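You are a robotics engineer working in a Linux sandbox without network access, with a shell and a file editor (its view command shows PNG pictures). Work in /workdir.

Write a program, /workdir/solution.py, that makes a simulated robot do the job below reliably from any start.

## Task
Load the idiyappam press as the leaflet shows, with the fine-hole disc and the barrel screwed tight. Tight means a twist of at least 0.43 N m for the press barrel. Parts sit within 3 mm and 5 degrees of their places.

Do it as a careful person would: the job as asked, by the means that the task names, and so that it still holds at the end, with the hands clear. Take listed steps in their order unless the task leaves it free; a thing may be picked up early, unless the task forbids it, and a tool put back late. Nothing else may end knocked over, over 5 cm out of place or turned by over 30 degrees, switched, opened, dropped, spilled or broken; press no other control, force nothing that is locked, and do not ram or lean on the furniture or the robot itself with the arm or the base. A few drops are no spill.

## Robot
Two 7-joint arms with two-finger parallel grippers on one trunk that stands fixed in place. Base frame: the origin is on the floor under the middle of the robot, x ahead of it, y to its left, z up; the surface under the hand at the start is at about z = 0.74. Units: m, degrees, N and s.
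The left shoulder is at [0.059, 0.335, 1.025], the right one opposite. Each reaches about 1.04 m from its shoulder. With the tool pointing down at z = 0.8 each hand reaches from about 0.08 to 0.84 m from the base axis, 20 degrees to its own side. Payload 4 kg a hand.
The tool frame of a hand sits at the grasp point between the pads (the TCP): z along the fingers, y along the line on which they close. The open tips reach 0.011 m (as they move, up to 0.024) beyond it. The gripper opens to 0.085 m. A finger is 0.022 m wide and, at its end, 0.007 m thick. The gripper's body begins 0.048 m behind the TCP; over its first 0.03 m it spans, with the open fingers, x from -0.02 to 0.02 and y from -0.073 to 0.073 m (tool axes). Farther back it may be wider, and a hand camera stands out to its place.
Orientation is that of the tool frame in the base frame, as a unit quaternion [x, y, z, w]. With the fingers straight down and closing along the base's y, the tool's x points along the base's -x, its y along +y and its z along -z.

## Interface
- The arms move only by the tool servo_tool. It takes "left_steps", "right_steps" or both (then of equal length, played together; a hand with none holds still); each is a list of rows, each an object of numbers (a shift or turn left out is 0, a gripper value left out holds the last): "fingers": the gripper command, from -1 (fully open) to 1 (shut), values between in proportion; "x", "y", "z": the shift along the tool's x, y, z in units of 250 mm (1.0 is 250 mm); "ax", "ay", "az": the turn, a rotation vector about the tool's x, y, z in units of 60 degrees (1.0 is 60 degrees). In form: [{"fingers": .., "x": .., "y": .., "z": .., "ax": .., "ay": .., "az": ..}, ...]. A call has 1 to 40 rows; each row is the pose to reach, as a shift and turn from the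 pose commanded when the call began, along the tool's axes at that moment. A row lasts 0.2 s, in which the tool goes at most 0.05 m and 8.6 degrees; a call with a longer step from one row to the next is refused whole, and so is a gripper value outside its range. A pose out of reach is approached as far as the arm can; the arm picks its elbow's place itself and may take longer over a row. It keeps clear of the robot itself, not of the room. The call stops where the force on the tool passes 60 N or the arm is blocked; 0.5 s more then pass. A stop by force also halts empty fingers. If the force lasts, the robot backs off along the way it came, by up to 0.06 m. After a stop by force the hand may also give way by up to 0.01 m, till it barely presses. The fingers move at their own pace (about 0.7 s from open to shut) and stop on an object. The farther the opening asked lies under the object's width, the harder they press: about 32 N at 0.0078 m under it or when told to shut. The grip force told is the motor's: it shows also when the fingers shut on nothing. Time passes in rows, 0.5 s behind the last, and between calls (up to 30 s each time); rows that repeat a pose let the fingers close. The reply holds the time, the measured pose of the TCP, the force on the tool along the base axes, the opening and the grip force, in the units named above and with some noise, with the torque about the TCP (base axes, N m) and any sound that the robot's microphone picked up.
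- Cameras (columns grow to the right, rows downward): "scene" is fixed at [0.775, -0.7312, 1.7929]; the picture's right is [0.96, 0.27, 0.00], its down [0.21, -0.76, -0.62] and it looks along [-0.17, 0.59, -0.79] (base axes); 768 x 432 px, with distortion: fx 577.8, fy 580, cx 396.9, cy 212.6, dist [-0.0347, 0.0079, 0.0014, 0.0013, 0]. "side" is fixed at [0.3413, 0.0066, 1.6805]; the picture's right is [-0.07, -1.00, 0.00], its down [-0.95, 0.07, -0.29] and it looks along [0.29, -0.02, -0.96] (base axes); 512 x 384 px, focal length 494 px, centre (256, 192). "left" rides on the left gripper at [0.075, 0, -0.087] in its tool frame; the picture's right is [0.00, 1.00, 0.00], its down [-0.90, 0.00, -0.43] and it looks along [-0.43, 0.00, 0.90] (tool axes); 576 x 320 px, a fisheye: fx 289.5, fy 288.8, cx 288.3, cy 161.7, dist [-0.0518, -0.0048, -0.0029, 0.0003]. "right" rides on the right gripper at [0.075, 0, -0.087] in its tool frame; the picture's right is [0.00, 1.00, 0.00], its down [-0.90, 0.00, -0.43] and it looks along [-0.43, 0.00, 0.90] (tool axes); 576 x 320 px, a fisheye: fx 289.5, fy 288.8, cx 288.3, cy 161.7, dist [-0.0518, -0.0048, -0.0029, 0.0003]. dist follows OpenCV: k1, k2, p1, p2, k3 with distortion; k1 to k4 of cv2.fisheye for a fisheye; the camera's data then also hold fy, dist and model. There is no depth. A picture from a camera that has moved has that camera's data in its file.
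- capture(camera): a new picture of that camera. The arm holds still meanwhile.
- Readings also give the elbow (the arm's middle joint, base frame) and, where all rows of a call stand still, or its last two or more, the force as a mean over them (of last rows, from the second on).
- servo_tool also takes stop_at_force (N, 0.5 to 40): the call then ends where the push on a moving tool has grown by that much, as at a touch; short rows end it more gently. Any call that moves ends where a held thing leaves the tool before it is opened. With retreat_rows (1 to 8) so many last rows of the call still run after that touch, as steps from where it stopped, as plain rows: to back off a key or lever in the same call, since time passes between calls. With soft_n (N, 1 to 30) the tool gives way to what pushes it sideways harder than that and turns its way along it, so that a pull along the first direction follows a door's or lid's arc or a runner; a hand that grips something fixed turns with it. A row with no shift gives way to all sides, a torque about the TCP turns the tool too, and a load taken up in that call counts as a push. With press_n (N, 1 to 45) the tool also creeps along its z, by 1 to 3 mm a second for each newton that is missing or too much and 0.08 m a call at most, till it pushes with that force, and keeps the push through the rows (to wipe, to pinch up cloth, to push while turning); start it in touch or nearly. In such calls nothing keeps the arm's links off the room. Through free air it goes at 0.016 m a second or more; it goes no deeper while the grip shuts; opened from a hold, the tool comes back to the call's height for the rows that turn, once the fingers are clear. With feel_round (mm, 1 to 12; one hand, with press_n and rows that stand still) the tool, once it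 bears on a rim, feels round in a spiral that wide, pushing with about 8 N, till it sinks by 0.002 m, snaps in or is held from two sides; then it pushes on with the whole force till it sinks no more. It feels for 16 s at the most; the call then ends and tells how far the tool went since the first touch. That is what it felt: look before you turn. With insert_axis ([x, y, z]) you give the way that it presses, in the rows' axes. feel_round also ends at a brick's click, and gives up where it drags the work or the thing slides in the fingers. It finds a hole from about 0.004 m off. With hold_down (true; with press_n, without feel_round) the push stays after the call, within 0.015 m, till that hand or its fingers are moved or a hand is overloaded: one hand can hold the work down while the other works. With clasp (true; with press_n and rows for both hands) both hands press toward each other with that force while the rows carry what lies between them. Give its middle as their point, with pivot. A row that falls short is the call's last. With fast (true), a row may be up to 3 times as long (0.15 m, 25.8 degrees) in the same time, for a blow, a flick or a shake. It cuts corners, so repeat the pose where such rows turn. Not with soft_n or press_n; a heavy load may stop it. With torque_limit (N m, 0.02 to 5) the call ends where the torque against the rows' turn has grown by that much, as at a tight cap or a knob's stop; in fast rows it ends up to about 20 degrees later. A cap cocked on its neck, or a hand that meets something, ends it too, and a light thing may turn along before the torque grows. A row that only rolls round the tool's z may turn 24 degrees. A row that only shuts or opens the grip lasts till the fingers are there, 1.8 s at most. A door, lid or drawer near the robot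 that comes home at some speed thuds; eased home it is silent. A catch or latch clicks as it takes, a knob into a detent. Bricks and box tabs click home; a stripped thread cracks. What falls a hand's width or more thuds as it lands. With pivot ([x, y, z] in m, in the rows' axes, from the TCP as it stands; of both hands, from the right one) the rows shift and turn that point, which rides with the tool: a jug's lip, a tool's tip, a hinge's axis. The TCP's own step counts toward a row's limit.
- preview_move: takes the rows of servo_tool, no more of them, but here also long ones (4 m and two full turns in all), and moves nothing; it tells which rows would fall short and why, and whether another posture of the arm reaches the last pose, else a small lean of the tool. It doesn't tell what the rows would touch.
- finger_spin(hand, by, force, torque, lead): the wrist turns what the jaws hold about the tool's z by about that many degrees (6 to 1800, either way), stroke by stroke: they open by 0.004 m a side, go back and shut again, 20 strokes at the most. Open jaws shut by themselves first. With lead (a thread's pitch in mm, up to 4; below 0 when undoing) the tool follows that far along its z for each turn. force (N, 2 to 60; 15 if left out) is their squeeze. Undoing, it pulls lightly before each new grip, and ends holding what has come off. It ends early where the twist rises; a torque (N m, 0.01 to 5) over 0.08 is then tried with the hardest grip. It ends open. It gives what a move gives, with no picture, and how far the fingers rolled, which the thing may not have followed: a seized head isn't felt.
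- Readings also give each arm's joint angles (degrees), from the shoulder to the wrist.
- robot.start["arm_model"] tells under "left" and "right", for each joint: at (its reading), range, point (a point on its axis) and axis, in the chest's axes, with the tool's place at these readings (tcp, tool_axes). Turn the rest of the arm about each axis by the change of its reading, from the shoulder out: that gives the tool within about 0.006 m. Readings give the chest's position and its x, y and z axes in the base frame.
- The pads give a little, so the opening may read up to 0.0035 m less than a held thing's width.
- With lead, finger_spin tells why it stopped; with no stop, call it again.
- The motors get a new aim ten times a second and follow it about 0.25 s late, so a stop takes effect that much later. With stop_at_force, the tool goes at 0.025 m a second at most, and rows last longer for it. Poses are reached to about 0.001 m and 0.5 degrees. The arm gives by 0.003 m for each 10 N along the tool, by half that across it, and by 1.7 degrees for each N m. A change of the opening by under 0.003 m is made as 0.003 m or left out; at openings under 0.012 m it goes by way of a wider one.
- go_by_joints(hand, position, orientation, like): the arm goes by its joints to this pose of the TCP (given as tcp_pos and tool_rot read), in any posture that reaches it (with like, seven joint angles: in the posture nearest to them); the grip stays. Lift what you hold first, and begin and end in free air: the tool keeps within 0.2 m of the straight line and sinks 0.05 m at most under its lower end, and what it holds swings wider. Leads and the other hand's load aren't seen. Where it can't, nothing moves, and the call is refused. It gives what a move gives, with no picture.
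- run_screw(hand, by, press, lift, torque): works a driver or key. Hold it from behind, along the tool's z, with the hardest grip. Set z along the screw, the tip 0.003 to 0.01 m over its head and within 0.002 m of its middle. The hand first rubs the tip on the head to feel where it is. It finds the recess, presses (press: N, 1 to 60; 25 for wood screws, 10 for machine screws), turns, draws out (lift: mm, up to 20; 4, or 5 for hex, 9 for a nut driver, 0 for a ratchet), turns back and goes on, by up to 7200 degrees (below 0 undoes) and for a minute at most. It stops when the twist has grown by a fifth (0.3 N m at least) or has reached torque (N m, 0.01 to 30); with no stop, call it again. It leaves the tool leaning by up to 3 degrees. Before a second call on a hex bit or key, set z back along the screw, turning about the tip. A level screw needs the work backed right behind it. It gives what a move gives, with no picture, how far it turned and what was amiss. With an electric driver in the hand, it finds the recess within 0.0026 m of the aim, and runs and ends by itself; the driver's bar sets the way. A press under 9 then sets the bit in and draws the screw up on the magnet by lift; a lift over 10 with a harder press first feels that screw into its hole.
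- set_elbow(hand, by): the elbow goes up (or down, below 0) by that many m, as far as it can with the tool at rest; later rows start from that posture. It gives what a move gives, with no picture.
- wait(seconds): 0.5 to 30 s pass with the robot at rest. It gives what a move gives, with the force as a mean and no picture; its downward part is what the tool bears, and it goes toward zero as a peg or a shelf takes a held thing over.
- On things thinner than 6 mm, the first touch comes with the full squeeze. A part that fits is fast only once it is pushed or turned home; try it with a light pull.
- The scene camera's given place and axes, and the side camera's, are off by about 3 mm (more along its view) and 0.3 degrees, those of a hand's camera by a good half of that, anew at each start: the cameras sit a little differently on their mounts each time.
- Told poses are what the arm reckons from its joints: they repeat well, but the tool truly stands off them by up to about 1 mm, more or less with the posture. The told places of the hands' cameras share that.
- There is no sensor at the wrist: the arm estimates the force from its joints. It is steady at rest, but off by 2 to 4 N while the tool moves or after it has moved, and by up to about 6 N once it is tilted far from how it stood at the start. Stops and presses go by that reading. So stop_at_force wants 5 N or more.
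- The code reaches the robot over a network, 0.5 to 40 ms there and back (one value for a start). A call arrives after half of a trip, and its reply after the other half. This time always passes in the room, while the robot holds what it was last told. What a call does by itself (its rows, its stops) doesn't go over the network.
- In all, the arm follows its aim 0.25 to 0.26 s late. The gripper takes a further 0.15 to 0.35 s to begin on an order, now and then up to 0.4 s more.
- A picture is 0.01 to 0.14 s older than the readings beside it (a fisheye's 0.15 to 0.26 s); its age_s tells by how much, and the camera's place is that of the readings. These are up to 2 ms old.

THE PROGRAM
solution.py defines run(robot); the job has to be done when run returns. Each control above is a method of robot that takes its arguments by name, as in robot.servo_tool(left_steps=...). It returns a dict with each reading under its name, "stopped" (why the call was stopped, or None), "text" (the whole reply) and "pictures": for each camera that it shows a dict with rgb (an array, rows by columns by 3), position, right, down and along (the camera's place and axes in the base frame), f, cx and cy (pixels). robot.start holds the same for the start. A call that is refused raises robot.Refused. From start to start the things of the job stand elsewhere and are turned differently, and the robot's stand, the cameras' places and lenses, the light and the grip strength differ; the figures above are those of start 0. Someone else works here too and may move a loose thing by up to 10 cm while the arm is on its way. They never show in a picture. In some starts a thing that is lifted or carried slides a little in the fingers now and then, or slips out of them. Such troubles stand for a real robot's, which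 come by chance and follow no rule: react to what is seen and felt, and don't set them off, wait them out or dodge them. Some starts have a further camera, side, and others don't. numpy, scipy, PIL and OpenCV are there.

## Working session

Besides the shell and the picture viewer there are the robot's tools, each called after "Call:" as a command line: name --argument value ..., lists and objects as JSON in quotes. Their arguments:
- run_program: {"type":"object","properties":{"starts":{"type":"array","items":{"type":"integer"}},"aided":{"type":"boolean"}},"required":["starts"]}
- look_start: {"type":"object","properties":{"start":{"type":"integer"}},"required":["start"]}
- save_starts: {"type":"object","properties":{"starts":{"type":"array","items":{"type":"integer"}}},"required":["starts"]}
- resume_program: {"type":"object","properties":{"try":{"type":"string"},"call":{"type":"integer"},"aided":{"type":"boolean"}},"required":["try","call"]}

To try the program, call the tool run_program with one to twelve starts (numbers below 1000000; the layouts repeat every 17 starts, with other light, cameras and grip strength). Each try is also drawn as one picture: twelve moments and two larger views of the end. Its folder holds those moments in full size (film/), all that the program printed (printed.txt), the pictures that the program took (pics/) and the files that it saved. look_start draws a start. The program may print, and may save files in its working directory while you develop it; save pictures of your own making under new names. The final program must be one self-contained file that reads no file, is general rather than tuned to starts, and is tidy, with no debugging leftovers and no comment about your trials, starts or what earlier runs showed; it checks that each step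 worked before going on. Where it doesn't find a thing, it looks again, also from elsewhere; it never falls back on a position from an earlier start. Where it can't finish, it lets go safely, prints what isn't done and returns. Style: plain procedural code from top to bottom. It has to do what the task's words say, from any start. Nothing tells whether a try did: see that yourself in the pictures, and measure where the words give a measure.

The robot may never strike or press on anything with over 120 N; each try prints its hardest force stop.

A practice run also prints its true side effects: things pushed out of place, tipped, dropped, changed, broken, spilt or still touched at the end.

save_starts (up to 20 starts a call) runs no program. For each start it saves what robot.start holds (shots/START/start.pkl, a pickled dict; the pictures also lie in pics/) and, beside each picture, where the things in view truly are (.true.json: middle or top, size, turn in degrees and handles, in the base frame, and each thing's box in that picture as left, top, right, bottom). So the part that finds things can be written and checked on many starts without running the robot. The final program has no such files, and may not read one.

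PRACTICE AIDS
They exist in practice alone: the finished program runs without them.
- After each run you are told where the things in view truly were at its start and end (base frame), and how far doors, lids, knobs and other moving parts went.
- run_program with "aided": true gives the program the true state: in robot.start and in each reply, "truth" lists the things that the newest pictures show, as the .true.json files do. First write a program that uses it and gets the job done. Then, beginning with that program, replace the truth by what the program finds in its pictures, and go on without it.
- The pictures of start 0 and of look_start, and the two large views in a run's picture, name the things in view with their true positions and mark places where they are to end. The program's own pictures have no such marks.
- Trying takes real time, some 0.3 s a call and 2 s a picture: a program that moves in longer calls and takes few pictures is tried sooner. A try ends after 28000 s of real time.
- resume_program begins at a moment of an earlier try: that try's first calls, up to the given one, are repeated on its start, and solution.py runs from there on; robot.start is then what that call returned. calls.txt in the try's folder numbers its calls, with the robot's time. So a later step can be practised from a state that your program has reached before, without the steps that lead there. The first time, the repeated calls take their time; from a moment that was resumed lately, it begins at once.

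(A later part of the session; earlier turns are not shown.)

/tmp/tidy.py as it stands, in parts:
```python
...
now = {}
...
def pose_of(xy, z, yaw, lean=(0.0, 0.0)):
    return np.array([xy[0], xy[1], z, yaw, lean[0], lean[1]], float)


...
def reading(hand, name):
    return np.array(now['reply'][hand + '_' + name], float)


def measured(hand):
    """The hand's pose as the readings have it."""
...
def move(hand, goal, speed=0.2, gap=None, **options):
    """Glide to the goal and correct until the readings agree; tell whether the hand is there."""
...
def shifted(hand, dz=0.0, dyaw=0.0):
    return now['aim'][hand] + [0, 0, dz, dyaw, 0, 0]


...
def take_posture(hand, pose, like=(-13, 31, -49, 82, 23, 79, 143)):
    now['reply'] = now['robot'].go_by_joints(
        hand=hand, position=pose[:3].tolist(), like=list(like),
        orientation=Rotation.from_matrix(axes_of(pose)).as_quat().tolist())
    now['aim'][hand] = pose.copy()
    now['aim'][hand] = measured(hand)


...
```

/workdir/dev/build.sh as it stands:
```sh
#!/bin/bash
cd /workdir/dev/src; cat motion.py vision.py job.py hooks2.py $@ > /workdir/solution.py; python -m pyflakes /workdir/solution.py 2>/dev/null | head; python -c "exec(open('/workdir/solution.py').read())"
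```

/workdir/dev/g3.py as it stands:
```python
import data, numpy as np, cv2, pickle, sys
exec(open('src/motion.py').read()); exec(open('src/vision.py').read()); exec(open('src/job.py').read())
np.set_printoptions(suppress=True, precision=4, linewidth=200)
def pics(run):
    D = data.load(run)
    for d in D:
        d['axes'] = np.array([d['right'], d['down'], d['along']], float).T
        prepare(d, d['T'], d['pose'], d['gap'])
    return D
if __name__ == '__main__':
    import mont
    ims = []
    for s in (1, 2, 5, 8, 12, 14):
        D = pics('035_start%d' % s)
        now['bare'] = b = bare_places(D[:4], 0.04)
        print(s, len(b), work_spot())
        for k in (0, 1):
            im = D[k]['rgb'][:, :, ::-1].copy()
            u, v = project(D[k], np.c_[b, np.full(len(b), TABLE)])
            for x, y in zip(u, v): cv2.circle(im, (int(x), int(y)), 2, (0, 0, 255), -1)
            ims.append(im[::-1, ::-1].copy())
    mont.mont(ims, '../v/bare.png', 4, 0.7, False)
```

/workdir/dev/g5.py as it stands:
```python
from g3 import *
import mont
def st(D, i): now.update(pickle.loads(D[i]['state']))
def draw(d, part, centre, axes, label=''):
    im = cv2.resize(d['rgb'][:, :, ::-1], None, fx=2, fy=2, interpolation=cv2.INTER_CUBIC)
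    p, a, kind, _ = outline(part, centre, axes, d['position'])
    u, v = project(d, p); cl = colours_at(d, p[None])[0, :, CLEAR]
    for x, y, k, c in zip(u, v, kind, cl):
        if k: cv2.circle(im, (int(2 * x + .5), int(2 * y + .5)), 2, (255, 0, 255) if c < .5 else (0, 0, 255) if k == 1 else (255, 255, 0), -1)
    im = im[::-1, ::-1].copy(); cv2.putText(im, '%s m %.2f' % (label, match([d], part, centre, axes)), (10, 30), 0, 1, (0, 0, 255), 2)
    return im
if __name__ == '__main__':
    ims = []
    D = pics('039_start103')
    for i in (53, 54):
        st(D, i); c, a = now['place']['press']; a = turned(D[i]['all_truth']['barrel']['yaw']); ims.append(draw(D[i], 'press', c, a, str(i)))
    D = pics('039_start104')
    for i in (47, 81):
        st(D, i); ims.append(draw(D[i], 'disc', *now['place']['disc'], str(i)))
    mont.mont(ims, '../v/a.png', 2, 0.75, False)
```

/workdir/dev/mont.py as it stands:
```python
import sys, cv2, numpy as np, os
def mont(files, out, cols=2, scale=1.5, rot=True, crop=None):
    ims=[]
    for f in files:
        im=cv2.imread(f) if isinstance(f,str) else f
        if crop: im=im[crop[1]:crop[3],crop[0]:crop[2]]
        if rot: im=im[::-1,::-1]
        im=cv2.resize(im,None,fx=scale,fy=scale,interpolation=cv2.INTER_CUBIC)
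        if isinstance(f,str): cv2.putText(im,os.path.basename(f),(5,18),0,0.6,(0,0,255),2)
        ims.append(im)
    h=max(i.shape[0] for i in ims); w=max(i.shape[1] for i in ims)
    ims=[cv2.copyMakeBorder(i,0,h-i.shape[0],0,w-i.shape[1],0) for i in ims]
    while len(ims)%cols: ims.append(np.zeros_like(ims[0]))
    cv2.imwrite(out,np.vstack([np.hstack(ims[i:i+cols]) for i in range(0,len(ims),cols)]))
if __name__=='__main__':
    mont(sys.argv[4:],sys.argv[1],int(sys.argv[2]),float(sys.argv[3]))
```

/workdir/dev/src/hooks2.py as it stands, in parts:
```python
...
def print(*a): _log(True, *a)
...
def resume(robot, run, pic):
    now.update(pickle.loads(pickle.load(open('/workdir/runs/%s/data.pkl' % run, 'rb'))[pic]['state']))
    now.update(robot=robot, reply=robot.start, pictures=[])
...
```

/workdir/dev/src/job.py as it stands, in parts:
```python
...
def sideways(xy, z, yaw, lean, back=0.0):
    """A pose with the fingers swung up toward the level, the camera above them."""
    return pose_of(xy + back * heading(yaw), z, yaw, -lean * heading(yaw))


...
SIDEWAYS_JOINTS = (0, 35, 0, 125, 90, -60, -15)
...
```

```bash
cd /workdir && tail -14 runs/058_start1018/full.txt | cut -c1-270; tail -12 runs/058_start1018/calls.txt | cut -c1-400; echo; grep -n "tighten" runs/058_start1019/full.txt | cut -c1-250 | head -20
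```

```text
   355.3 L grip_barrel<tighten<tighten<screw_barrel [ 0.4619 -0.0104  0.8222] [274.2   0.    0. ] err [ 0.2  0.1 -0.4] [-0.5  0.3  0.3] gap 0.0708 0.1 F [-0.2, 1.3, 2.5] Mz -0.02 E [ 0.15 -0.07  1.14] [ 79  74  90  89 -73  90 -84] {'stop_at_force': 10}  
   356.8 L fingers<grip_barrel<tighten<tighten [ 0.4619 -0.0104  0.8222] [274.2   0.    0. ] err [ 0.   0.1 -0.4] [-0.5  0.3  0.3] gap 0.0499 23.8 F [0.7, 0.9, 2.4] Mz 0.03 E [ 0.15 -0.07  1.14] [ 79  73  90  89 -73  90 -84]   
   357.9 L tighten<tighten<screw_barrel [ 0.4619 -0.0104  0.8222] [266.   0.   0.] err [ 0.   0.4 -0.4] [-0.1  0.3  0.4] gap 0.0499 24.1 F [1.2, 0.3, 0.6] Mz 0.14 E [ 0.15 -0.06  1.14] [ 79  73  88  89 -72  88 -76]   
   359.0 R fingers<tighten<tighten<screw_barrel [ 0.42 -0.32  0.98] [-30.   0.   0.] err [0.  0.1 0.2] [0.1 0.1 0.1] gap 0.0852 0.0 F [0.9, -1.0, -0.3] Mz 0.09 E [ 0.14 -0.34  1.44] [ -3  11  -6 107   1  62 147]   
Stopped: it found no way there; nothing moved. Not done: screwing the barrel tight; putting in the dough; resting the plunger on the dough.
   359.9 R travel<clear_hands [ 0.42 -0.32  0.98] [-30.   0.   0.] err [0.  0.1 0.2] [0.1 0.1 0.1] gap 0.0852 0.1 F [0.9, -1.1, -0.3] Mz 0.1 E [ 0.14 -0.34  1.44] [ -3  11  -6 107   1  62 147]   
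   361.4 L fingers<clear_hands [ 0.4619 -0.0104  0.8222] [266.   0.   0.] err [ 0.   0.4 -0.4] [-0.1  0.3  0.4] gap 0.0665 0.1 F [1.1, -0.1, 0.5] Mz 0.12 E [ 0.15 -0.06  1.14] [ 79  73  88  89 -72  88 -76]   
   363.3 L clear_hands [ 0.4619 -0.0104  0.8822] [266.   0.   0.] err [-0.4 -0.4  0. ] [-0.1  0.3  0.3] gap 0.0665 0.1 F [0.3, 1.2, 0.6] Mz -0.1 E [ 0.15 -0.05  1.18] [ 79  68  92  85 -68  94 -78]   
   364.2 L travel<clear_hands [ 0.4619 -0.0104  0.885 ] [266.   0.   0.] err [-0.3 -0.3  0.2] [-0.1  0.2  0.3] gap 0.0665 0.0 F [0.5, 0.5, -0.7] Mz -0.11 E [ 0.15 -0.05  1.18] [ 79  68  93  85 -68  94 -78]   
   366.4 L travel<clear_hands [ 0.4619 -0.0104  0.885 ] [146.   0.   0.] err [0.1 0.1 0.1] [-0.4  0.2  0.5] gap 0.0665 0.0 F [-1.6, -0.4, 0.5] Mz -0.08 E [0.24 0.14 1.36] [48 38 12 84 -8 60  1]   
   368.5 L travel<clear_hands [ 0.4619 -0.0104  0.885 ] [30.  0.  0.] err [ 0.6  0.2 -0.1] [-0.5 -0.1 -0.1] gap 0.0665 0.1 F [0.0, 0.2, 1.3] Mz 0.04 E [0.42 0.3  1.25] [  7  59 -72  82  56  79  70]   
   373.7 L travel<clear_hands [0.42 0.32 0.98] [30.  0.  0.] err [1.3 0.  1.4] [-0.3 -0.   0.1] gap 0.0665 0.0 F [-0.3, -1.5, 0.9] Mz -0.05 E [0.14 0.35 1.44] [ -7  12 -10 106   2  62 146]   
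   374.6 L travel<clear_hands [0.42 0.32 0.98] [30.  0.  0.] err [-0.2 -0.9 -0.3] [-0.3 -0.2  0.2] gap 0.0665 0.1 F [0.3, 0.2, 0.7] Mz 0.05 E [0.14 0.35 1.44] [ -7  12 -10 106   2  62 146]   
END 375 s, 259 calls, 70 pictures
248 356.8 s servo_tool
249 357.9 s servo_tool
250 359.0 s servo_tool
251 359.9 s servo_tool
252 361.4 s servo_tool
253 363.3 s servo_tool
254 364.2 s servo_tool
255 366.4 s servo_tool
256 368.5 s servo_tool
257 371.2 s set_elbow
258 373.7 s servo_tool
259 374.6 s servo_tool

270:   327.5 L travel<grip_barrel<tighten<tighten [ 0.4543 -0.0065  0.88  ] [210.3   0.    0. ] err [-0.4  0.3 -0.6] [-0.1  0.2  0.1] gap 0.0664 0.0 F [1.2, -0.3, -0.7] Mz 0.02 E [ 0.14 -0.04  1.22] [ 79  62  84  88 -62  86 -24]   
271:   329.8 L travel<grip_barrel<tighten<tighten [ 0.4543 -0.0065  0.88  ] [270.3   0.    0. ] err [-0.4 -0.2 -0.5] [-0.2  0.2  0.1] gap 0.0703 0.1 F [1.2, 0.2, -0.4] Mz -0.04 E [ 0.14 -0.05  1.18] [ 80  67  91  88 -67  92 -82]   
272:PIC 58 call 218 grip_barrel<tighten<tighten<screw_barrel
273:SEEN 58 press 0.015 [ 0.4535 -0.0065  0.7936] err [-0.5 -0.5 -0.4] foot err [-0.5 -0.5] yaw err 0.4 tilt 0.0/0 m 0.95 grip_barrel<tighten<tighten<screw_barrel
274:   330.9 L grip_barrel<tighten<tighten<screw_barrel [ 0.4535 -0.0065  0.87  ] [276.4   0.    0. ] err [-0.   0.3 -0.6] [-0.1  0.2  0.2] gap 0.0703 0.0 F [0.7, -0.2, 0.6] Mz -0.02 E [ 0.14 -0.06  1.17] [ 80  69  92  88 -68  92 -87]   
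275:   333.6 L grip_barrel<tighten<tighten<screw_barrel [ 0.4535 -0.0065  0.8221] [276.4   0.    0. ] err [-0.5  0.7 -0.2] [-0.1  0.2  0.2] gap 0.0703 0.0 F [0.9, -0.5, -0.2] Mz 0.13 E [ 0.14 -0.06  1.15] [ 80  72  89  91 -72  88 -85] {'stop_at_force
276:   335.3 L fingers<grip_barrel<tighten<tighten [ 0.4535 -0.0065  0.8221] [276.4   0.    0. ] err [-0.2  0.7  0.1] [-0.1  0.2  0.2] gap 0.05 24.6 F [0.8, 0.0, -0.3] Mz 0.12 E [ 0.14 -0.06  1.15] [ 80  72  89  91 -72  88 -85]   
277:   336.4 L tighten<tighten<screw_barrel [ 0.4535 -0.0065  0.8221] [266.   0.   0.] err [-0.2  0.6  0. ] [-0.1  0.1  0.1] gap 0.05 24.9 F [2.0, -0.1, 0.4] Mz 0.07 E [ 0.14 -0.06  1.15] [ 80  72  88  91 -72  88 -75]   
278:   337.5 R fingers<tighten<tighten<screw_barrel [ 0.42 -0.32  0.98] [-30.   0.   0.] err [-0.9  0.2  0.4] [-0.1  0.1  0.1] gap 0.0853 0.0 F [-0.1, 1.0, -0.9] Mz -0.06 E [ 0.14 -0.36  1.44] [-14  12 -18 106   4  62 144]   
279:   348.3 R tighten<tighten<screw_barrel [ 0.4377 -0.0945  0.8   ] [-100.    11.3   64. ] err [-0.6  0.3 -0.2] [-0.  -0.  -0.1] gap 0.0853 0.0 F [0.3, 2.2, 2.7] Mz 0.32 E [ 0.41 -0.39  1.24] [ -8  59  -1 126  85 -64   6]   
280:   350.2 R tighten<tighten<screw_barrel [ 0.4446 -0.0551  0.763 ] [-100.    11.3   64. ] err [ 0.3  0.6 -0.3] [ 0.1 -0.1 -0.1] gap 0.0853 0.1 F [1.0, 1.4, 2.6] Mz 0.34 E [ 0.44 -0.36  1.2 ] [ -4  65  -4 123  77 -62  10]   
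281:   352.7 R tighten<tighten<screw_barrel [ 0.4524 -0.0108  0.762 ] [-100.    11.3   64. ] err [-0.2  0.9  0.6] [-0.  -0.  -0.1] gap 0.0853 0.0 F [-0.2, 1.5, 1.0] Mz -0.04 E [ 0.44 -0.32  1.2 ] [  2  65  -7 121  71 -61   9] {'stop_at_force': 10}  
282:   354.5 R fingers<tighten<tighten<screw_barrel [ 0.4524 -0.0108  0.762 ] [-100.    11.3   64. ] err [-0.   0.6  0.8] [ 0.1 -0.1 -0.1] gap 0.0588 24.3 F [-0.8, 1.5, 1.8] Mz -0.11 E [ 0.44 -0.32  1.2 ] [  2  65  -7 121  71 -61   9]   
283:   356.2 L turn_tight<tighten<tighten<screw_barrel [ 0.4535 -0.0065  0.8221] [266.   0.   0.] err [ -0.6  -0.4 -10.9] [-0.3  0.3 -0.2] gap 0.05 24.7 F [-1.3, 1.2, 12.0] Mz 0.11 E [ 0.14 -0.06  1.15] [ 80  72  87  92 -73  86 -75] {'press_n': 20}  
284:   357.3 L turn_tight<tighten<tighten<screw_barrel [ 0.4535 -0.0065  0.8221] [264.   0.   0.] err [ -0.3  -0.5 -11.3] [ 0.2  0.1 -0.6] gap 0.05 24.9 F [-3.6, 2.2, 19.8] Mz 0.35 E [ 0.15 -0.06  1.15] [ 79  72  86  92 -73  86 -73] {'press_n': 20}  
285:   358.5 L turn_tight<tighten<tighten<screw_barrel [ 0.4535 -0.0065  0.8221] [262.   0.   0.] err [ -0.2  -0.5 -11.3] [ 0.7  0.  -0.6] gap 0.05 25.0 F [-5.0, 2.0, 20.6] Mz 0.45 E [ 0.15 -0.06  1.15] [ 79  72  86  92 -72  86 -72] {'press_n': 20}  
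286:   359.6 L turn_tight<tighten<tighten<screw_barrel [ 0.4535 -0.0065  0.8221] [260.   0.   0.] err [ -0.1  -0.5 -11.4] [ 1.1 -0.  -0.5] gap 0.05 24.4 F [-4.0, 1.7, 20.1] Mz 0.64 E [ 0.15 -0.06  1.15] [ 79  72  86  92 -72  86 -70] {'press_n': 20}  
287:   360.7 L turn_tight<tighten<tighten<screw_barrel [ 0.4535 -0.0065  0.8221] [258.   0.   0.] err [  0.5  -0.5 -11.2] [ 1.1  0.  -0.4] gap 0.05 24.8 F [-2.7, 1.4, 21.1] Mz 0.61 E [ 0.15 -0.06  1.15] [ 79  72  86  92 -72  85 -68] {'press_n': 20}  
288:   361.9 L turn_tight<tighten<tighten<screw_barrel [ 0.4535 -0.0065  0.8221] [256.   0.   0.] err [  0.7  -0.5 -11.2] [ 1.1  0.  -0.4] gap 0.05 24.3 F [-0.6, 1.0, 19.5] Mz 0.57 E [ 0.15 -0.06  1.15] [ 79  71  85  92 -72  85 -66] {'press_n': 20}  
289:   363.0 L turn_tight<tighten<tighten<screw_barrel [ 0.4535 -0.0065  0.8221] [254.   0.   0.] err [  0.9  -0.6 -11.2] [ 1.   0.  -0.4] gap 0.05 24.5 F [-1.0, 1.8, 20.0] Mz 0.48 E [ 0.15 -0.06  1.16] [ 79  71  85  92 -72  85 -64] {'press_n': 20}  
```

```bash
cd /workdir && awk '/PIC 97 /{f=1} f' runs/058_start1017/full.txt | grep -v "^PIC" | cut -c1-235 | head -130
```

```text
HELD 97 plunger False [ 0.7004 -0.0847  0.7938] err [ 0.4  0.3 -1.2] foot err [ 1.  -0.1] yaw err -0.7 tilt 0.8/0 m 0.96 off [ 0.2  0.2 56.5]
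 540.3 call 383 put_down right plunger from load<load_plunger
   542.5 R shift_held<carry<put_down<load [ 0.6982 -0.0836  0.8714] [-29.9   2.9  -1.8] err [-0.9 -0.  -0.4] [-0.2  0.  -0.4] gap 0.0416 43.3 F [0.4, 1.0, -3.6] Mz -0.1 E [ 0.41 -0.22  1.23] [ 18  61 -15  40  17  79 122]   
HELD 98 plunger True [ 0.6999 -0.085   0.8145] err [-0.1 -0.  -1.5] foot err [-0.6  0.1] yaw err -0.4 tilt 0.6/1 m 0.95 off [ 0.7  0.5 56.6]
   544.4 R shift_held<carry<put_down<load [ 0.7146 -0.0907  0.8715] [-29.9   3.6  -2.3] err [-0.7  0.2 -0.4] [-0.1 -0.2 -0. ] gap 0.0416 42.8 F [-1.2, 1.3, -2.2] Mz 0.01 E [ 0.42 -0.22  1.22] [ 18  63 -15  35  17  81 123]   
HELD 99 plunger True [ 0.7173 -0.0922  0.8145] err [ 0.3  0.8 -1.5] foot err [0.2 0.8] yaw err -0.4 tilt 0.1/0 m 0.96 off [ 0.3  0.5 56.7]
   546.5 R shift_held<carry<put_down<load [ 0.7328 -0.0979  0.8715] [-29.9   3.5  -2.3] err [-0.7 -0.1  0.1] [-0.1 -0.1 -0. ] gap 0.0416 43.7 F [0.4, 0.9, -2.2] Mz -0.02 E [ 0.43 -0.22  1.19] [ 18  67 -15  27  17  85 126]   
HELD 100 plunger True [ 0.7351 -0.0996  0.8111] err [0.1 0.4 2.1] foot err [-0.   0.3] yaw err -0.3 tilt 0.2/0 m 0.96 off [ 0.9  0.5 60.6]
   548.5 R shift_held<carry<put_down<load [ 0.7514 -0.1054  0.8755] [-29.9   5.5  -1.6] err [-0.2 -0.7 -0.1] [-0.1 -0.2 -0.2] gap 0.0416 43.5 F [-1.2, 0.2, -2.8] Mz 0.16 E [ 0.43 -0.22  1.18] [ 17  68 -14  23  17  85 127]   
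HELD 101 plunger True [ 0.7564 -0.1073  0.8118] err [ 0.4  0.7 -1.2] foot err [2. 1.] yaw err -0.3 tilt 1.8/2 m 0.95 off [ 1.   0.3 63.8]
   550.7 R shift_held<carry<put_down<load [ 0.7699 -0.1126  0.8788] [-29.9   8.3  -0.6] err [-0.2 -1.2  0.1] [-0.3 -0.1 -0.1] gap 0.0416 43.9 F [-0.8, 0.3, -2.1] Mz 0.05 E [ 0.43 -0.23  1.19] [ 16  67 -15  24  17  82 128]   
HELD 102 plunger True [ 0.7784 -0.1136  0.8159] err [ 0.4  0.4 -1.1] foot err [4.6 1.8] yaw err -0.4 tilt 4.9/5 m 0.95 off [ 0.8  0.7 63.6]
   552.7 R put_down<load<load_plunger [ 0.779  -0.1107  0.8785] [-29.9  10.3  -0.1] err [-0.5 -0.5  0.2] [-0.2 -0.1 -0.2] gap 0.0416 43.7 F [-1.8, -0.1, -2.5] Mz -0.04 E [ 0.43 -0.23  1.19] [ 16  67 -14  25  17  79 128]   
   555.1 R touch_down<lower<lower<put_down [ 0.779  -0.1107  0.8525] [-29.9   9.3  -0.4] err [-0.8 -0.2  5.9] [-0.1 -0.1 -0.3] gap 0.0416 43.4 F [-0.5, 0.1, 0.4] Mz -0.11 E [ 0.44 -0.23  1.18] [ 16  69 -14  24  17  79 128] {'stop_at_fo
   556.3 R touch_down<lower<lower<put_down [ 0.779  -0.1107  0.8525] [-29.9   9.3  -0.4] err [-0.8 -0.3  5.8] [-0.1 -0.1 -0.4] gap 0.0416 44.0 F [-0.9, -0.1, 1.0] Mz -0.13 E [ 0.44 -0.23  1.18] [ 16  69 -14  24  17  80 128] {'stop_at_f
LOWERED plunger 0.7438
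   557.8 R fingers<release<put_down<load [ 0.7782 -0.111   0.8583] [-30.    9.2  -0.8] err [ 0.  -0.1  0.1] [0. 0. 0.] gap 0.058 0.2 F [-0.8, 0.3, 2.4] Mz -0.16 E [ 0.44 -0.23  1.18] [ 16  69 -14  24  17  80 128]   
   559.3 R release<put_down<load<load_plunger [ 0.7782 -0.111   0.9033] [-30.   11.1  -0.2] err [ 0.5 -0.1 -0.3] [-0.2 -0.2  0. ] gap 0.058 0.1 F [-0.5, -0.1, 0.1] Mz -0.06 E [ 0.43 -0.23  1.2 ] [ 16  66 -14  24  17  81 128]   
 559.3 call 398 hunt right plunger from load<load_plunger
   561.0 R travel<hunt<load<load_plunger [ 0.66  -0.141  0.97 ] [-10.   0.   0.] err [-0.1 -0.3 -0.2] [0.1 0.  0.3] gap 0.058 0.1 F [0.7, 0.2, 0.5] Mz -0.02 E [ 0.38 -0.28  1.3 ] [ 10  50 -21  46  16  86 145]   
   563.2 R travel<hunt<load<load_plunger [ 0.66  -0.051  1.   ] [-10.    0.5   0.2] err [ 0.6 -1.2  0.8] [ 0.  0. -0.] gap 0.058 0.0 F [-0.1, 1.0, -0.3] Mz -0.2 E [ 0.39 -0.21  1.26] [ 21  57 -20  25  17  99 141]   
SEEN 104 plunger 0.14 [ 0.7918 -0.11    0.7914] err [-0.2 -0.  -3.6] foot err [-0.2 -0. ] yaw err -0.0 tilt 0.0/0 m 0.89 hunt<load<load_plunger
   568.0 R travel<view<find<pick [ 0.66  -0.051  1.   ] [-88.    0.5   0.2] err [ 0.3 -0.6  0. ] [-0.   0.   0.1] gap 0.058 0.0 F [-0.6, 0.6, 0.6] Mz 0.03 E [ 0.37 -0.17  1.26] [ 28  56  17  26 -14  99  71]   
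   570.5 R travel<view<find<pick [ 0.793  -0.145   0.8924] [-88.   10.6   2.8] err [ 0.4  0.1 -0.6] [ 0.1 -0.3  0. ] gap 0.0748 0.2 F [-1.1, -1.4, 1.9] Mz 0.04 E [ 0.43 -0.22  1.19] [ 17  66  16  24 -15  80  82]   
SEEN 105 plunger 0.015 [ 0.7924 -0.1088  0.7934] err [ 0.4  1.2 -1.6] foot err [0.4 1.2] yaw err -0.3 tilt 0.0/0 m 0.96 find<pick<load<load_plunger
   571.7 R travel<pick<load<load_plunger [ 0.7924 -0.1088  0.885 ] [-88.3  11.5   3.5] err [-0.3  0.4  0.1] [-0.1  0.2 -0.1] gap 0.0748 0.0 F [0.6, -0.4, 0.3] Mz -0.02 E [ 0.42 -0.21  1.19] [ 20  66  15  25 -15  77  78]   
   572.6 R travel<pick<load<load_plunger [ 0.7924 -0.1088  0.8774] [-88.3  11.5   3.5] err [-0.3  0.8 -0.2] [-0.1  0.2 -0.1] gap 0.0748 0.0 F [-1.4, 0.5, 0.5] Mz 0.04 E [ 0.42 -0.2   1.19] [ 20  66  15  26 -15  76  78]   
SEEN 106 plunger 0.008 [ 0.7926 -0.109   0.7939] err [ 0.6  1.  -1.1] foot err [0.6 1. ] yaw err -0.4 tilt 0.0/0 m 0.97 pick<load<load_plunger
   573.7 R pick<load<load_plunger [ 0.7926 -0.109   0.8749] [-88.4  11.5   3.5] err [ 0.   0.3 -0.3] [ 0.   0.2 -0.1] gap 0.0748 0.0 F [-0.8, -0.8, 1.6] Mz 0.06 E [ 0.43 -0.2   1.19] [ 20  67  15  26 -15  76  79]   
   576.3 R close_on<pick<load<load_plunger [ 0.7926 -0.109   0.8279] [-88.4   9.6   2.9] err [0.2 0.7 0.1] [-0.  -0.1  0. ] gap 0.0748 0.0 F [-0.5, -0.1, 1.7] Mz -0.23 E [ 0.44 -0.2   1.16] [ 19  71  15  24 -15  76  78] {'stop_at_force
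   578.5 R fingers<close_on<pick<load [ 0.7926 -0.109   0.8279] [-88.4   9.6   2.9] err [-0.1 -0.2  0.9] [-0.   0.1  0.2] gap 0.0416 42.8 F [-0.4, 0.9, 3.0] Mz -0.19 E [ 0.44 -0.2   1.16] [ 19  71  15  25 -15  75  78]   
HELD 107 plunger True [ 0.7993 -0.1107  0.7963] err [ 1.3  0.3 -0.7] foot err [ 9.9 -0.9] yaw err 0.2 tilt 9.9/9 m 0.70 off [-3.3  1.2 33. ]
   581.9 R shift_held<carry<bring_over<insert [ 0.8068 -0.1112  0.8482] [-88.4  11.3   7.9] err [0.  0.6 1.1] [0.1 0.2 0.3] gap 0.0416 43.0 F [-1.6, -0.4, 2.9] Mz -0.13 E [ 0.44 -0.22  1.17] [ 16  69  12  25 -17  73  81]   
HELD 108 plunger False [ 0.8181 -0.1101  0.7998] err [ 1.1  0.9 -0.2] foot err [11.2  1.9] yaw err 0.0 tilt 11.5/11 m 0.85 off [-6.7  1.  50.4]
 581.9 call 414 put_down right plunger from load<load_plunger
   584.3 R shift_held<carry<put_down<load [ 0.827  -0.1086  0.8658] [-88.4  14.9  11.4] err [ 0.5 -0.1 -0.3] [-0.   0.3  0. ] gap 0.0416 43.2 F [-1.3, -0.1, -2.1] Mz -0.14 E [ 0.44 -0.23  1.18] [ 15  69  10  25 -18  70  83]   
HELD 109 plunger True [ 0.8422 -0.1048  0.8169] err [ 2.2  1.2 -0.1] foot err [15.5  5.6] yaw err 0.6 tilt 16.0/16 m 0.87 off [-6.1  1.3 50.5]
   586.2 R shift_held<carry<put_down<load [ 0.8298 -0.1008  0.8659] [-88.4  15.7  11.2] err [ 0.2  0.  -0.5] [-0.  -0.   0.2] gap 0.0416 43.1 F [0.0, -0.3, -0.6] Mz 0.04 E [ 0.44 -0.23  1.17] [ 16  69  10  24 -18  70  82]   
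HELD 110 plunger True [ 0.8453 -0.0971  0.8171] err [2.3 0.9 0.1] foot err [16.1  5. ] yaw err 0.6 tilt 16.4/16 m 0.86 off [-6.3  1.4 50.4]
   588.3 R shift_held<carry<put_down<load [ 0.8054 -0.1017  0.8658] [-88.4  11.9  10.3] err [0.1 0.1 0. ] [-0.2  0.3 -0. ] gap 0.0416 43.7 F [0.6, 0.5, -1.4] Mz -0.08 E [ 0.43 -0.22  1.18] [ 17  68  13  27 -20  73  82]   
HELD 111 plunger True [ 0.8175 -0.099   0.8164] err [ 1.5  1.  -0.6] foot err [12.2  4.1] yaw err -0.3 tilt 12.5/12 m 0.86 off [-6.5  1.2 50.5]
   590.3 R shift_held<carry<put_down<load [ 0.7811 -0.1025  0.8659] [-88.4   7.7   9.2] err [-0.  -0.3  0.8] [ 0.  -0.   0.2] gap 0.0416 42.9 F [0.3, 1.1, -1.7] Mz -0.21 E [ 0.43 -0.22  1.18] [ 17  67  13  26 -20  78  81]   
HELD 112 plunger True [ 0.789  -0.1013  0.8167] err [ 1.   0.7 -0.3] foot err [7.7 2.8] yaw err 0.4 tilt 7.9/8 m 0.87 off [-6.7  1.  50.1]
   592.2 R shift_held<carry<put_down<load [ 0.7571 -0.1034  0.8656] [-88.4   3.4   8.2] err [-0.  -0.1 -0.7] [ 0.   0.  -0.1] gap 0.0416 43.2 F [1.0, 1.0, -1.4] Mz -0.13 E [ 0.43 -0.22  1.18] [ 18  68  13  25 -19  83  80]   
HELD 113 plunger True [ 0.7613 -0.1029  0.8148] err [ 1.3  1.1 -0.2] foot err [4.1 2. ] yaw err -0.2 tilt 3.4/4 m 0.87 off [-6.5  1.1 49.9]
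   594.2 R shift_held<carry<put_down<load [ 0.7327 -0.1044  0.8653] [-88.4   0.2   7. ] err [ 0.3 -0.3 -0.5] [-0.1 -0.2  0.1] gap 0.0416 42.7 F [1.6, 1.3, -1.2] Mz -0.05 E [ 0.43 -0.22  1.19] [ 18  66  13  28 -19  85  80]   
HELD 114 plunger True [ 0.7339 -0.1051  0.8141] err [ 0.9  0.9 -0.9] foot err [0.7 0.7] yaw err -0.1 tilt 0.3/1 m 0.85 off [-6.8  0.8 50.2]
   596.2 R shift_held<carry<put_down<load [ 0.7622 -0.1065  0.8657] [-88.4   3.9   8.5] err [ 0.5  0.1 -0.3] [ 0.  -0.1 -0.1] gap 0.0416 42.8 F [0.3, 1.4, -1.0] Mz -0.03 E [ 0.44 -0.22  1.18] [ 17  68  12  24 -19  83  80]   
HELD 115 plunger True [ 0.7672 -0.1055  0.8151] err [ 1.2  0.5 -0.9] foot err [4.5 1.9] yaw err 0.7 tilt 4.0/4 m 0.86 off [-6.5  0.9 50.1]
   598.1 R shift_held<carry<put_down<load [ 0.7914 -0.1085  0.8655] [-88.4   8.7   9.5] err [ 0.   0.5 -0.8] [ 0.1 -0.2  0.1] gap 0.0416 43.4 F [-0.8, -0.3, -0.4] Mz -0.09 E [ 0.44 -0.23  1.18] [ 16  69  12  24 -19  78  81]   
HELD 116 plunger True [ 0.8003 -0.1057  0.8152] err [ 1.3  1.3 -0.8] foot err [8.9 4.2] yaw err 0.3 tilt 9.2/9 m 0.88 off [-6.1  1.3 49.9]
   600.4 R put_down<load<load_plunger [ 0.8065 -0.1023  0.8653] [-88.4  11.9  10.1] err [ 0.1  0.1 -0.9] [-0.1 -0.2 -0.1] gap 0.0416 43.1 F [-1.1, -0.8, -0.7] Mz -0.05 E [ 0.44 -0.22  1.18] [ 16  68  12  24 -19  74  81]   
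   602.3 R touch_down<lower<lower<put_down [ 0.8065 -0.1023  0.8393] [-88.4  10.9   9.8] err [ 0.1  0.5 15. ] [-0.1  0.6  0.2] gap 0.0416 43.2 F [-0.6, 0.2, 0.5] Mz -0.14 E [ 0.44 -0.22  1.17] [ 16  69  12  25 -19  73  82] {'stop_at_fo
   603.5 R touch_down<lower<lower<put_down [ 0.8065 -0.1023  0.8393] [-88.4  10.9   9.8] err [ 0.1  0.3 15.1] [-0.1  0.3  0.1] gap 0.0416 43.0 F [-0.4, 0.6, 0.1] Mz -0.11 E [ 0.44 -0.22  1.17] [ 16  70  12  24 -19  74  81] {'stop_at_fo
LOWERED plunger 0.7531
   605.0 R fingers<release<put_down<load [ 0.8066 -0.102   0.8544] [-88.5  11.3   9.9] err [0.  0.  0.2] [0. 0. 0.] gap 0.058 0.4 F [-0.4, 0.8, 1.7] Mz -0.12 E [ 0.44 -0.22  1.17] [ 16  70  12  24 -19  74  81]   
   606.5 R release<put_down<load<load_plunger [ 0.8066 -0.102   0.8994] [-88.5  13.2  10.5] err [ 0.1  0.4 -0.2] [ 0.1 -0.  -0.1] gap 0.058 0.1 F [0.1, 0.3, 0.3] Mz -0.21 E [ 0.43 -0.23  1.2 ] [ 16  66  12  24 -18  75  81]   
 606.5 call 435 hunt right plunger from load<load_plunger
   609.7 R travel<hunt<load<load_plunger [ 0.66  -0.132  0.97 ] [-10.   0.   0.] err [ 0.9 -0.4  0.5] [ 0.2 -0.  -0.2] gap 0.058 0.0 F [0.0, 0.7, 0.7] Mz -0.11 E [ 0.36 -0.23  1.3 ] [ 19  49   3  44  -2  87 153]   
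   611.8 R travel<hunt<load<load_plunger [ 0.66  -0.042  1.   ] [-10.    0.9   0.4] err [ 1.  -1.3  0. ] [ 0.  -0.3 -0.1] gap 0.058 0.0 F [-0.9, 0.3, 0.6] Mz -0.12 E [ 0.38 -0.18  1.25] [ 26  57   2  23  -2 100 145]   
   612.8 R travel<hunt<load<load_plunger [ 0.66  -0.042  1.   ] [-10.    0.9   0.4] err [ 0.   0.3 -0.5] [0.  0.2 0.3] gap 0.058 0.2 F [0.8, 0.5, 0.6] Mz -0.13 E [ 0.38 -0.18  1.26] [ 26  56   2  26  -2  97 145]   
SEEN 118 plunger 0.14 [ 0.7592 -0.1162  0.7635] err [ 5.2 -0.2 -1.5] foot err [53.7 15.1] yaw err 0.1 tilt 93.7/90 m 0.90 hunt<load<load_plunger
   619.0 R travel<view<find<pick [ 0.7926 -0.1056  0.885 ] [17.6 11.9  3.7] err [0.1 0.9 0.6] [-0.2  0.1  0.2] gap 0.0748 0.0 F [-1.5, 0.0, 0.6] Mz -0.16 E [ 0.44 -0.25  1.19] [ 13  68 -23  25  22  77 175]   
UNSEEN 119 plunger 0.015 [ 0.7592 -0.1162  0.7635] err [ 5.2 -0.2 -1.5] foot err [53.7 15.1] yaw err 0.1 tilt 93.7/90 m 0.50 find<pick<load<load_plunger
 619.0 call 442 hunt right plunger from find<pick<load<load_plunger
   621.0 R travel<hunt<find<pick [ 0.66   -0.1462  0.97  ] [-10.   0.   0.] err [-0.3  0.4  0. ] [0.  0.  0.1] gap 0.0748 0.1 F [1.8, 0.7, 0.5] Mz -0.04 E [ 0.38 -0.28  1.3 ] [ 10  50 -20  46  16  86 146]   
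   623.1 R travel<hunt<find<pick [ 0.66   -0.0562  1.    ] [-10.   0.   0.] err [-0.2 -0.2  0.4] [0.1 0.  0.1] gap 0.0748 0.0 F [0.4, 0.9, 0.3] Mz -0.21 E [ 0.39 -0.21  1.26] [ 21  57 -19  24  16 100 142]   
SEEN 121 plunger 0.14 [ 0.7584 -0.1157  0.7649] err [ 4.4  0.3 -0.1] foot err [52.8 15.8] yaw err 0.3 tilt 93.9/90 m 0.91 hunt<find<pick<load
   628.3 R travel<view<find<pick [ 0.7917 -0.105   0.885 ] [17.7 11.9  3.7] err [ 0.8 -0.5  0. ] [-0.   0.   0.2] gap 0.0748 0.0 F [-1.2, 0.5, 1.6] Mz -0.16 E [ 0.44 -0.25  1.19] [ 13  67 -22  25  21  77 176]   
UNSEEN 122 plunger 0.015 [ 0.7584 -0.1157  0.7649] err [ 4.4  0.3 -0.1] foot err [52.8 15.8] yaw err 0.3 tilt 93.9/90 m 0.58 find<pick<load<load_plunger
 628.3 call 448 hunt right plunger from find<pick<load<load_plunger
   631.0 R travel<hunt<find<pick [ 0.66   -0.1457  0.97  ] [-10.   0.   0.] err [ 0.5  1.4 -0.4] [0.4 0.2 0.1] gap 0.0748 0.2 F [1.1, -0.4, 0.5] Mz -0.16 E [ 0.38 -0.28  1.3 ] [ 10  50 -20  46  15  86 146]   
   632.6 R travel<hunt<find<pick [ 0.66   -0.0557  1.    ] [-10.   0.   0.] err [-1.1  0.8 -0.7] [0.2 0.2 0.1] gap 0.0748 0.0 F [1.4, -0.2, 1.2] Mz -0.03 E [ 0.39 -0.21  1.26] [ 21  56 -19  26  16  98 141]   
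SEEN 124 plunger 0.14 [ 0.7592 -0.1156  0.7624] err [ 5.2  0.4 -2.6] foot err [53.8 15.4] yaw err -0.4 tilt 94.3/90 m 0.90 hunt<find<pick<load
   636.8 R travel<view<find<pick [ 0.7927 -0.1053  0.885 ] [17.1 11.9  3.7] err [-0.2  1.1 -0.5] [-0.  -0.1  0.1] gap 0.0748 0.1 F [-0.5, 0.5, 0.7] Mz -0.16 E [ 0.44 -0.25  1.19] [ 13  68 -21  24  20  77 175]   
UNSEEN 125 plunger 0.015 [ 0.7592 -0.1156  0.7624] err [ 5.2  0.4 -2.6] foot err [53.8 15.4] yaw err -0.4 tilt 94.3/90 m 0.51 find<pick<load<load_plunger
 636.8 call 454 hunt right plunger from find<pick<load<load_plunger
   638.6 R travel<hunt<find<pick [ 0.66   -0.1456  0.97  ] [-10.   0.   0.] err [-0.1  0.6  0.1] [-0.2  0.4  0.1] gap 0.0748 0.2 F [0.6, 0.5, 1.5] Mz -0.06 E [ 0.37 -0.28  1.3 ] [ 10  49 -19  46  14  85 146]   
   640.0 R travel<hunt<find<pick [ 0.66   -0.0556  1.    ] [-10.   0.   0.] err [-0.8  0.8 -0.6] [-0.1  0.4  0.1] gap 0.0748 0.1 F [-0.8, 0.2, 0.8] Mz -0.16 E [ 0.39 -0.21  1.26] [ 21  57 -18  26  15  99 141]   
SEEN 127 plunger 0.14 [ 0.7587 -0.1149  0.7628] err [ 4.7  1.1 -2.2] foot err [53.2 16.6] yaw err 0.2 tilt 93.3/90 m 0.90 hunt<find<pick<load
   645.3 R travel<view<find<pick [ 0.792  -0.1042  0.885 ] [17.8 11.9  3.8] err [0.1 0.8 0.1] [0.1 0.  0.1] gap 0.0748 0.0 F [-1.8, 0.5, 0.4] Mz -0.13 E [ 0.44 -0.25  1.19] [ 13  67 -21  25  20  76 176]   
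UNSEEN 128 plunger 0.015 [ 0.7587 -0.1149  0.7628] err [ 4.7  1.1 -2.2] foot err [53.2 16.6] yaw err 0.2 tilt 93.3/90 m 0.50 find<pick<load<load_plunger
 645.3 call 460 hunt right plunger from find<pick<load<load_plunger
   647.4 R travel<hunt<find<pick [ 0.66   -0.1449  0.97  ] [-10.   0.   0.] err [-0.2  0.8 -0.1] [-0.1  0.2 -0. ] gap 0.0748 0.0 F [2.1, 0.5, 0.2] Mz -0.1 E [ 0.38 -0.28  1.3 ] [ 10  50 -20  46  16  86 145]   
   649.5 R travel<hunt<find<pick [ 0.66   -0.0549  1.    ] [-10.   0.   0.] err [ 0.3 -0.3  0.7] [ 0.   0.2 -0. ] gap 0.0748 0.1 F [0.2, 1.1, 1.3] Mz -0.11 E [ 0.39 -0.21  1.25] [ 21  57 -19  24  16 100 141]   
SEEN 130 plunger 0.14 [ 0.7586 -0.1159  0.7637] err [ 4.6  0.1 -1.3] foot err [53.3 15.1] yaw err -0.5 tilt 94.0/90 m 0.91 hunt<find<pick<load
Stopped: the plunger cannot be made out. Not done: resting the plunger on the dough.
   655.5 R travel<clear_hands [ 0.42 -0.32  0.98] [-30.   0.   0.] err [ 0.4  0.2 -1. ] [-0.   0.   0.1] gap 0.0748 0.1 F [0.8, 1.3, 1.2] Mz -0.23 E [ 0.14 -0.36  1.44] [-17  13 -22 106   5  62 143]   
   656.4 L travel<clear_hands [0.42 0.32 0.98] [30.  0.  0.] err [-0.6 -0.4 -0.3] [ 0.3 -0.1  0.3] gap 0.0656 0.0 F [0.3, -0.3, 0.8] Mz 0.13 E [0.14 0.32 1.44] [  7  11   7 107  -1  62 150]   
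END 656 s, 466 calls, 131 pictures
```

```bash
cd /workdir/dev && cat > g20.py <<'E'
from g5 import *
D = pics('058_start1017')
ims=[]
for i in (116,118,119,122):
    st(D,i+1); c,a = now['place']['plunger']
    if i==116: st(D,i)
    ims.append(draw(D[i],'plunger',c,a,str(i)))
mont.mont(ims, '../v/a.png', 2, 0.75, False)
print(D[0]['all_truth']['green tray'], D[0]['all_truth']['blue tray'])
E
python g20.py
```

```text
{'name': 'green tray', 'centre': [0.711, -0.127, 0.745], 'size': [0.22, 0.22, 0.011], 'yaw': -81.0, 'tilt': 0, 'foot_top_z': [0.74, 0.751]} {'name': 'blue tray', 'centre': [0.7, 0.319, 0.748], 'size': [0.24, 0.22, 0.016], 'yaw': -97.0, 'tilt': 0, 'foot_top_z': [0.74, 0.756]}
```

View /workdir/v/a.png

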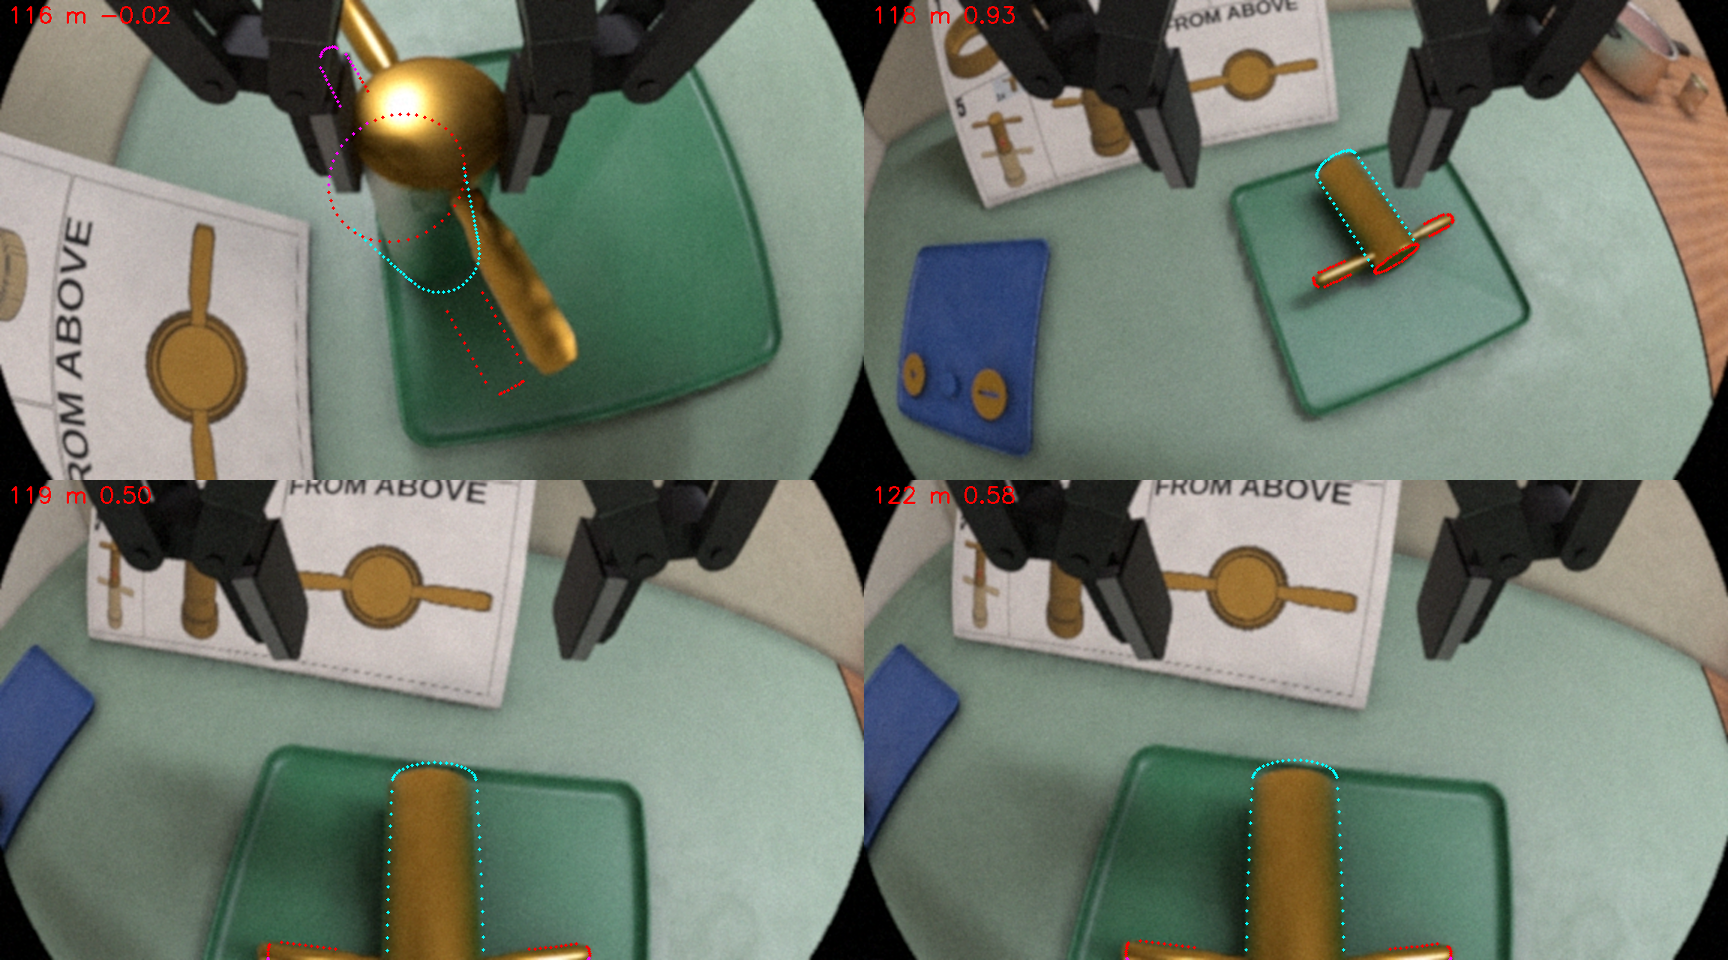

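```bash
cd /workdir/dev && cat > src/exp2.py <<'E'

def experiment(robot):
    resume(robot, '058_start1018', 69)
    for hand, yaw in (('left', 266), ('right', -30)):
        now['aim'][hand] = pose_of((0, 0), 0, yaw); now['aim'][hand] = measured(hand)
    ring = measured('left')[:2]
    def attempt(name, pose, like=SIDEWAYS_JOINTS):
        try:
            take_posture('right', pose, like)
            print(name, 'ok', reading('right', 'joint angles'), now['reply']['clock'])
            return True
        except robot.Refused as e:
            print(name, 'refused', e)
    goal = sideways(ring, 0.95, -100, 65, 0.2)
    print(reading('right', 'joint angles'), goal)
    for k in range(2):
        if attempt('same', goal): return
    for name, g in (('+1mm', goal + [0.001, 0, 0, 0, 0, 0]), ('up', goal + [0, 0, 0.03, 0, 0, 0]), ('down', goal + [0, 0, -0.03, 0, 0, 0]), ('back', sideways(ring, 0.95, -100, 65, 0.24))):
        if attempt(name, g): return
    move('right', shifted('right', -0.03))
    attempt('lower start', goal)
E
./build.sh exp2.py; grep -n "take_posture\|go_by" /workdir/runs/058_start1019/calls.txt; grep -h "R fingers<tighten" /workdir/runs/05[5-8]*/full.txt | grep " 0.98\]" | sed 's/.*E \[/[/' | sort -t'[' -k3 | awk '{print}' | head -70
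```

```text
1:1 1.6 s go_by_joints
2:2 2.5 s go_by_joints
224:224 346.5 s go_by_joints
250:250 389.1 s go_by_joints
[ 0.14 -0.34  1.44] [  0  11  -2 107   0  62 148]   
[ 0.14 -0.33  1.44] [  2  11   0 107   0  62 148]   
[ 0.14 -0.33  1.44] [  2  11   0 107   0  62 149]   
[ 0.14 -0.33  1.44] [  3  11   2 107   0  62 149]   
[ 0.14 -0.33  1.44] [  3  12   2 106   0  62 149]   
[ 0.14 -0.33  1.44] [  4  11   2 107   0  62 149]   
[ 0.14 -0.33  1.44] [  4  11   3 107  -1  62 149]   
[ 0.14 -0.33  1.44] [  4  11   3 107  -1  62 149]   
[ 0.14 -0.33  1.44] [  4  11   4 107  -1  62 150]   
[ 0.14 -0.33  1.44] [  5  11   4 107  -1  62 150]   
[ 0.14 -0.33  1.44] [  5  11   4 107  -1  62 150]   
[ 0.14 -0.33  1.44] [  6  11   5 107  -1  62 149]   
[ 0.14 -0.33  1.44] [  6  11   5 107  -1  62 150]   
[ 0.14 -0.33  1.44] [  7  11   6 107  -1  62 150]   
[ 0.14 -0.34  1.44] [ -2  11  -4 107   1  62 148]   
[ 0.14 -0.34  1.44] [ -2  12  -4 106   1  62 148]   
[ 0.14 -0.34  1.44] [ -2  12  -5 107   1  62 147]   
[ 0.14 -0.34  1.44] [ -3  11  -5 107   1  62 148]   
[ 0.14 -0.34  1.44] [ -3  11  -6 107   1  62 147]   
[ 0.14 -0.34  1.44] [ -3  11  -6 107   1  62 147]   
[ 0.14 -0.34  1.44] [ -3  12  -5 106   1  62 148]   
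[ 0.14 -0.34  1.44] [ -3  12  -5 107   1  62 147]   
[ 0.14 -0.34  1.44] [ -3  12  -5 107   1  62 148]   
[ 0.14 -0.34  1.44] [ -3  12  -6 106   1  62 148]   
[ 0.14 -0.34  1.44] [ -3  12  -6 107   1  62 147]   
[ 0.14 -0.34  1.44] [ -4  11  -6 107   2  62 147]   
[ 0.14 -0.34  1.44] [ -4  12  -6 106   2  62 146]   
[ 0.14 -0.34  1.44] [ -4  12  -6 106   2  62 147]   
[ 0.14 -0.34  1.44] [ -5  11  -8 107   2  61 147]   
[ 0.14 -0.34  1.44] [ -5  12  -7 107   2  62 147]   
[ 0.14 -0.34  1.44] [ -5  12  -8 106   2  62 147]   
[ 0.14 -0.34  1.44] [ -5  12  -8 106   2  62 147]   
[ 0.14 -0.34  1.44] [ -5  12  -8 106   2  62 147]   
[ 0.14 -0.34  1.44] [ -5  12  -8 107   2  62 147]   
[ 0.14 -0.34  1.44] [ -6  12  -8 107   2  62 147]   
[ 0.14 -0.35  1.44] [ -7  12 -10 106   2  62 146]   
[ 0.14 -0.35  1.44] [ -7  12 -10 107   2  62 146]   
[ 0.15 -0.35  1.44] [ -8  12 -11 106   2  62 146]   
[ 0.14 -0.35  1.44] [ -9  12 -12 106   3  62 146]   
[ 0.14 -0.36  1.44] [-13  12 -18 106   4  62 144]   
[ 0.14 -0.36  1.44] [-14  12 -18 106   4  62 144]   
[ 0.14 -0.36  1.44] [-16  12 -20 106   5  62 144]   
[ 0.15 -0.36  1.44] [-18  13 -23 106   6  62 142]   
[ 0.14 -0.36  1.43] [-18  13 -24 106   6  62 142]   
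[ 0.14 -0.36  1.44] [-18  13 -24 106   6  62 142]   
[ 0.14 -0.37  1.44] [-21  13 -28 106   7  62 141]   
[ 0.15 -0.37  1.44] [-22  13 -28 106   7  62 141]   
```

Call:
resume_program --try "058_start1018" --call 250 --aided true

```text
start 1018: the program ran to its end; ended at 368 s after 1 calls; force stops 0; side effects: press barrel is still touched; picture: runs/059_start1018/film.png
truly, at the start (base frame, m): press ring middle [0.684, 0.081, 0.751], turned -100.0 degrees; fine-hole disc middle [0.645, 0.326, 0.757], turned -95.0 degrees; dough roll middle [0.642, -0.075, 0.77], turned -87.0 degrees; press plunger middle [0.744, -0.11, 0.795], turned -87.0 degrees; press barrel middle [0.749, 0.317, 0.791], turned -95.0 degrees; slot disc middle [0.639, 0.257, 0.757], turned -95.0 degrees; star disc middle [0.651, 0.396, 0.757], turned -95.0 degrees; blue tray middle [0.699, 0.322, 0.748], turned -95.0 degrees; green tray middle [0.699, -0.112, 0.745], turned -87.0 degrees
truly, at the end (base frame, m): press ring middle [0.462, -0.01, 0.751], turned 132.0 degrees; fine-hole disc middle [0.462, -0.01, 0.745], turned 168.0 degrees; dough roll middle [0.642, -0.075, 0.77], turned -87.0 degrees; press plunger middle [0.744, -0.11, 0.795], turned -87.0 degrees; press barrel middle [0.462, -0.01, 0.794], turned 135.0 degrees; green tray middle [0.699, -0.112, 0.745], turned -87.0 degrees; slot disc middle [0.639, 0.256, 0.757], turned -95.0 degrees; blue tray middle [0.7, 0.321, 0.748], turned -95.0 degrees
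[ -3.4  11.4  -5.6 106.7   1.2  61.8 147.4] [   0.427    -0.2071    0.95   -100.       11.2871   64.0125]
same ok [-20.7  34.1   6.9 124.3 112.5 -75.9 -20.2] 368.1
END 368 s, 1 calls, 0 pictures
```

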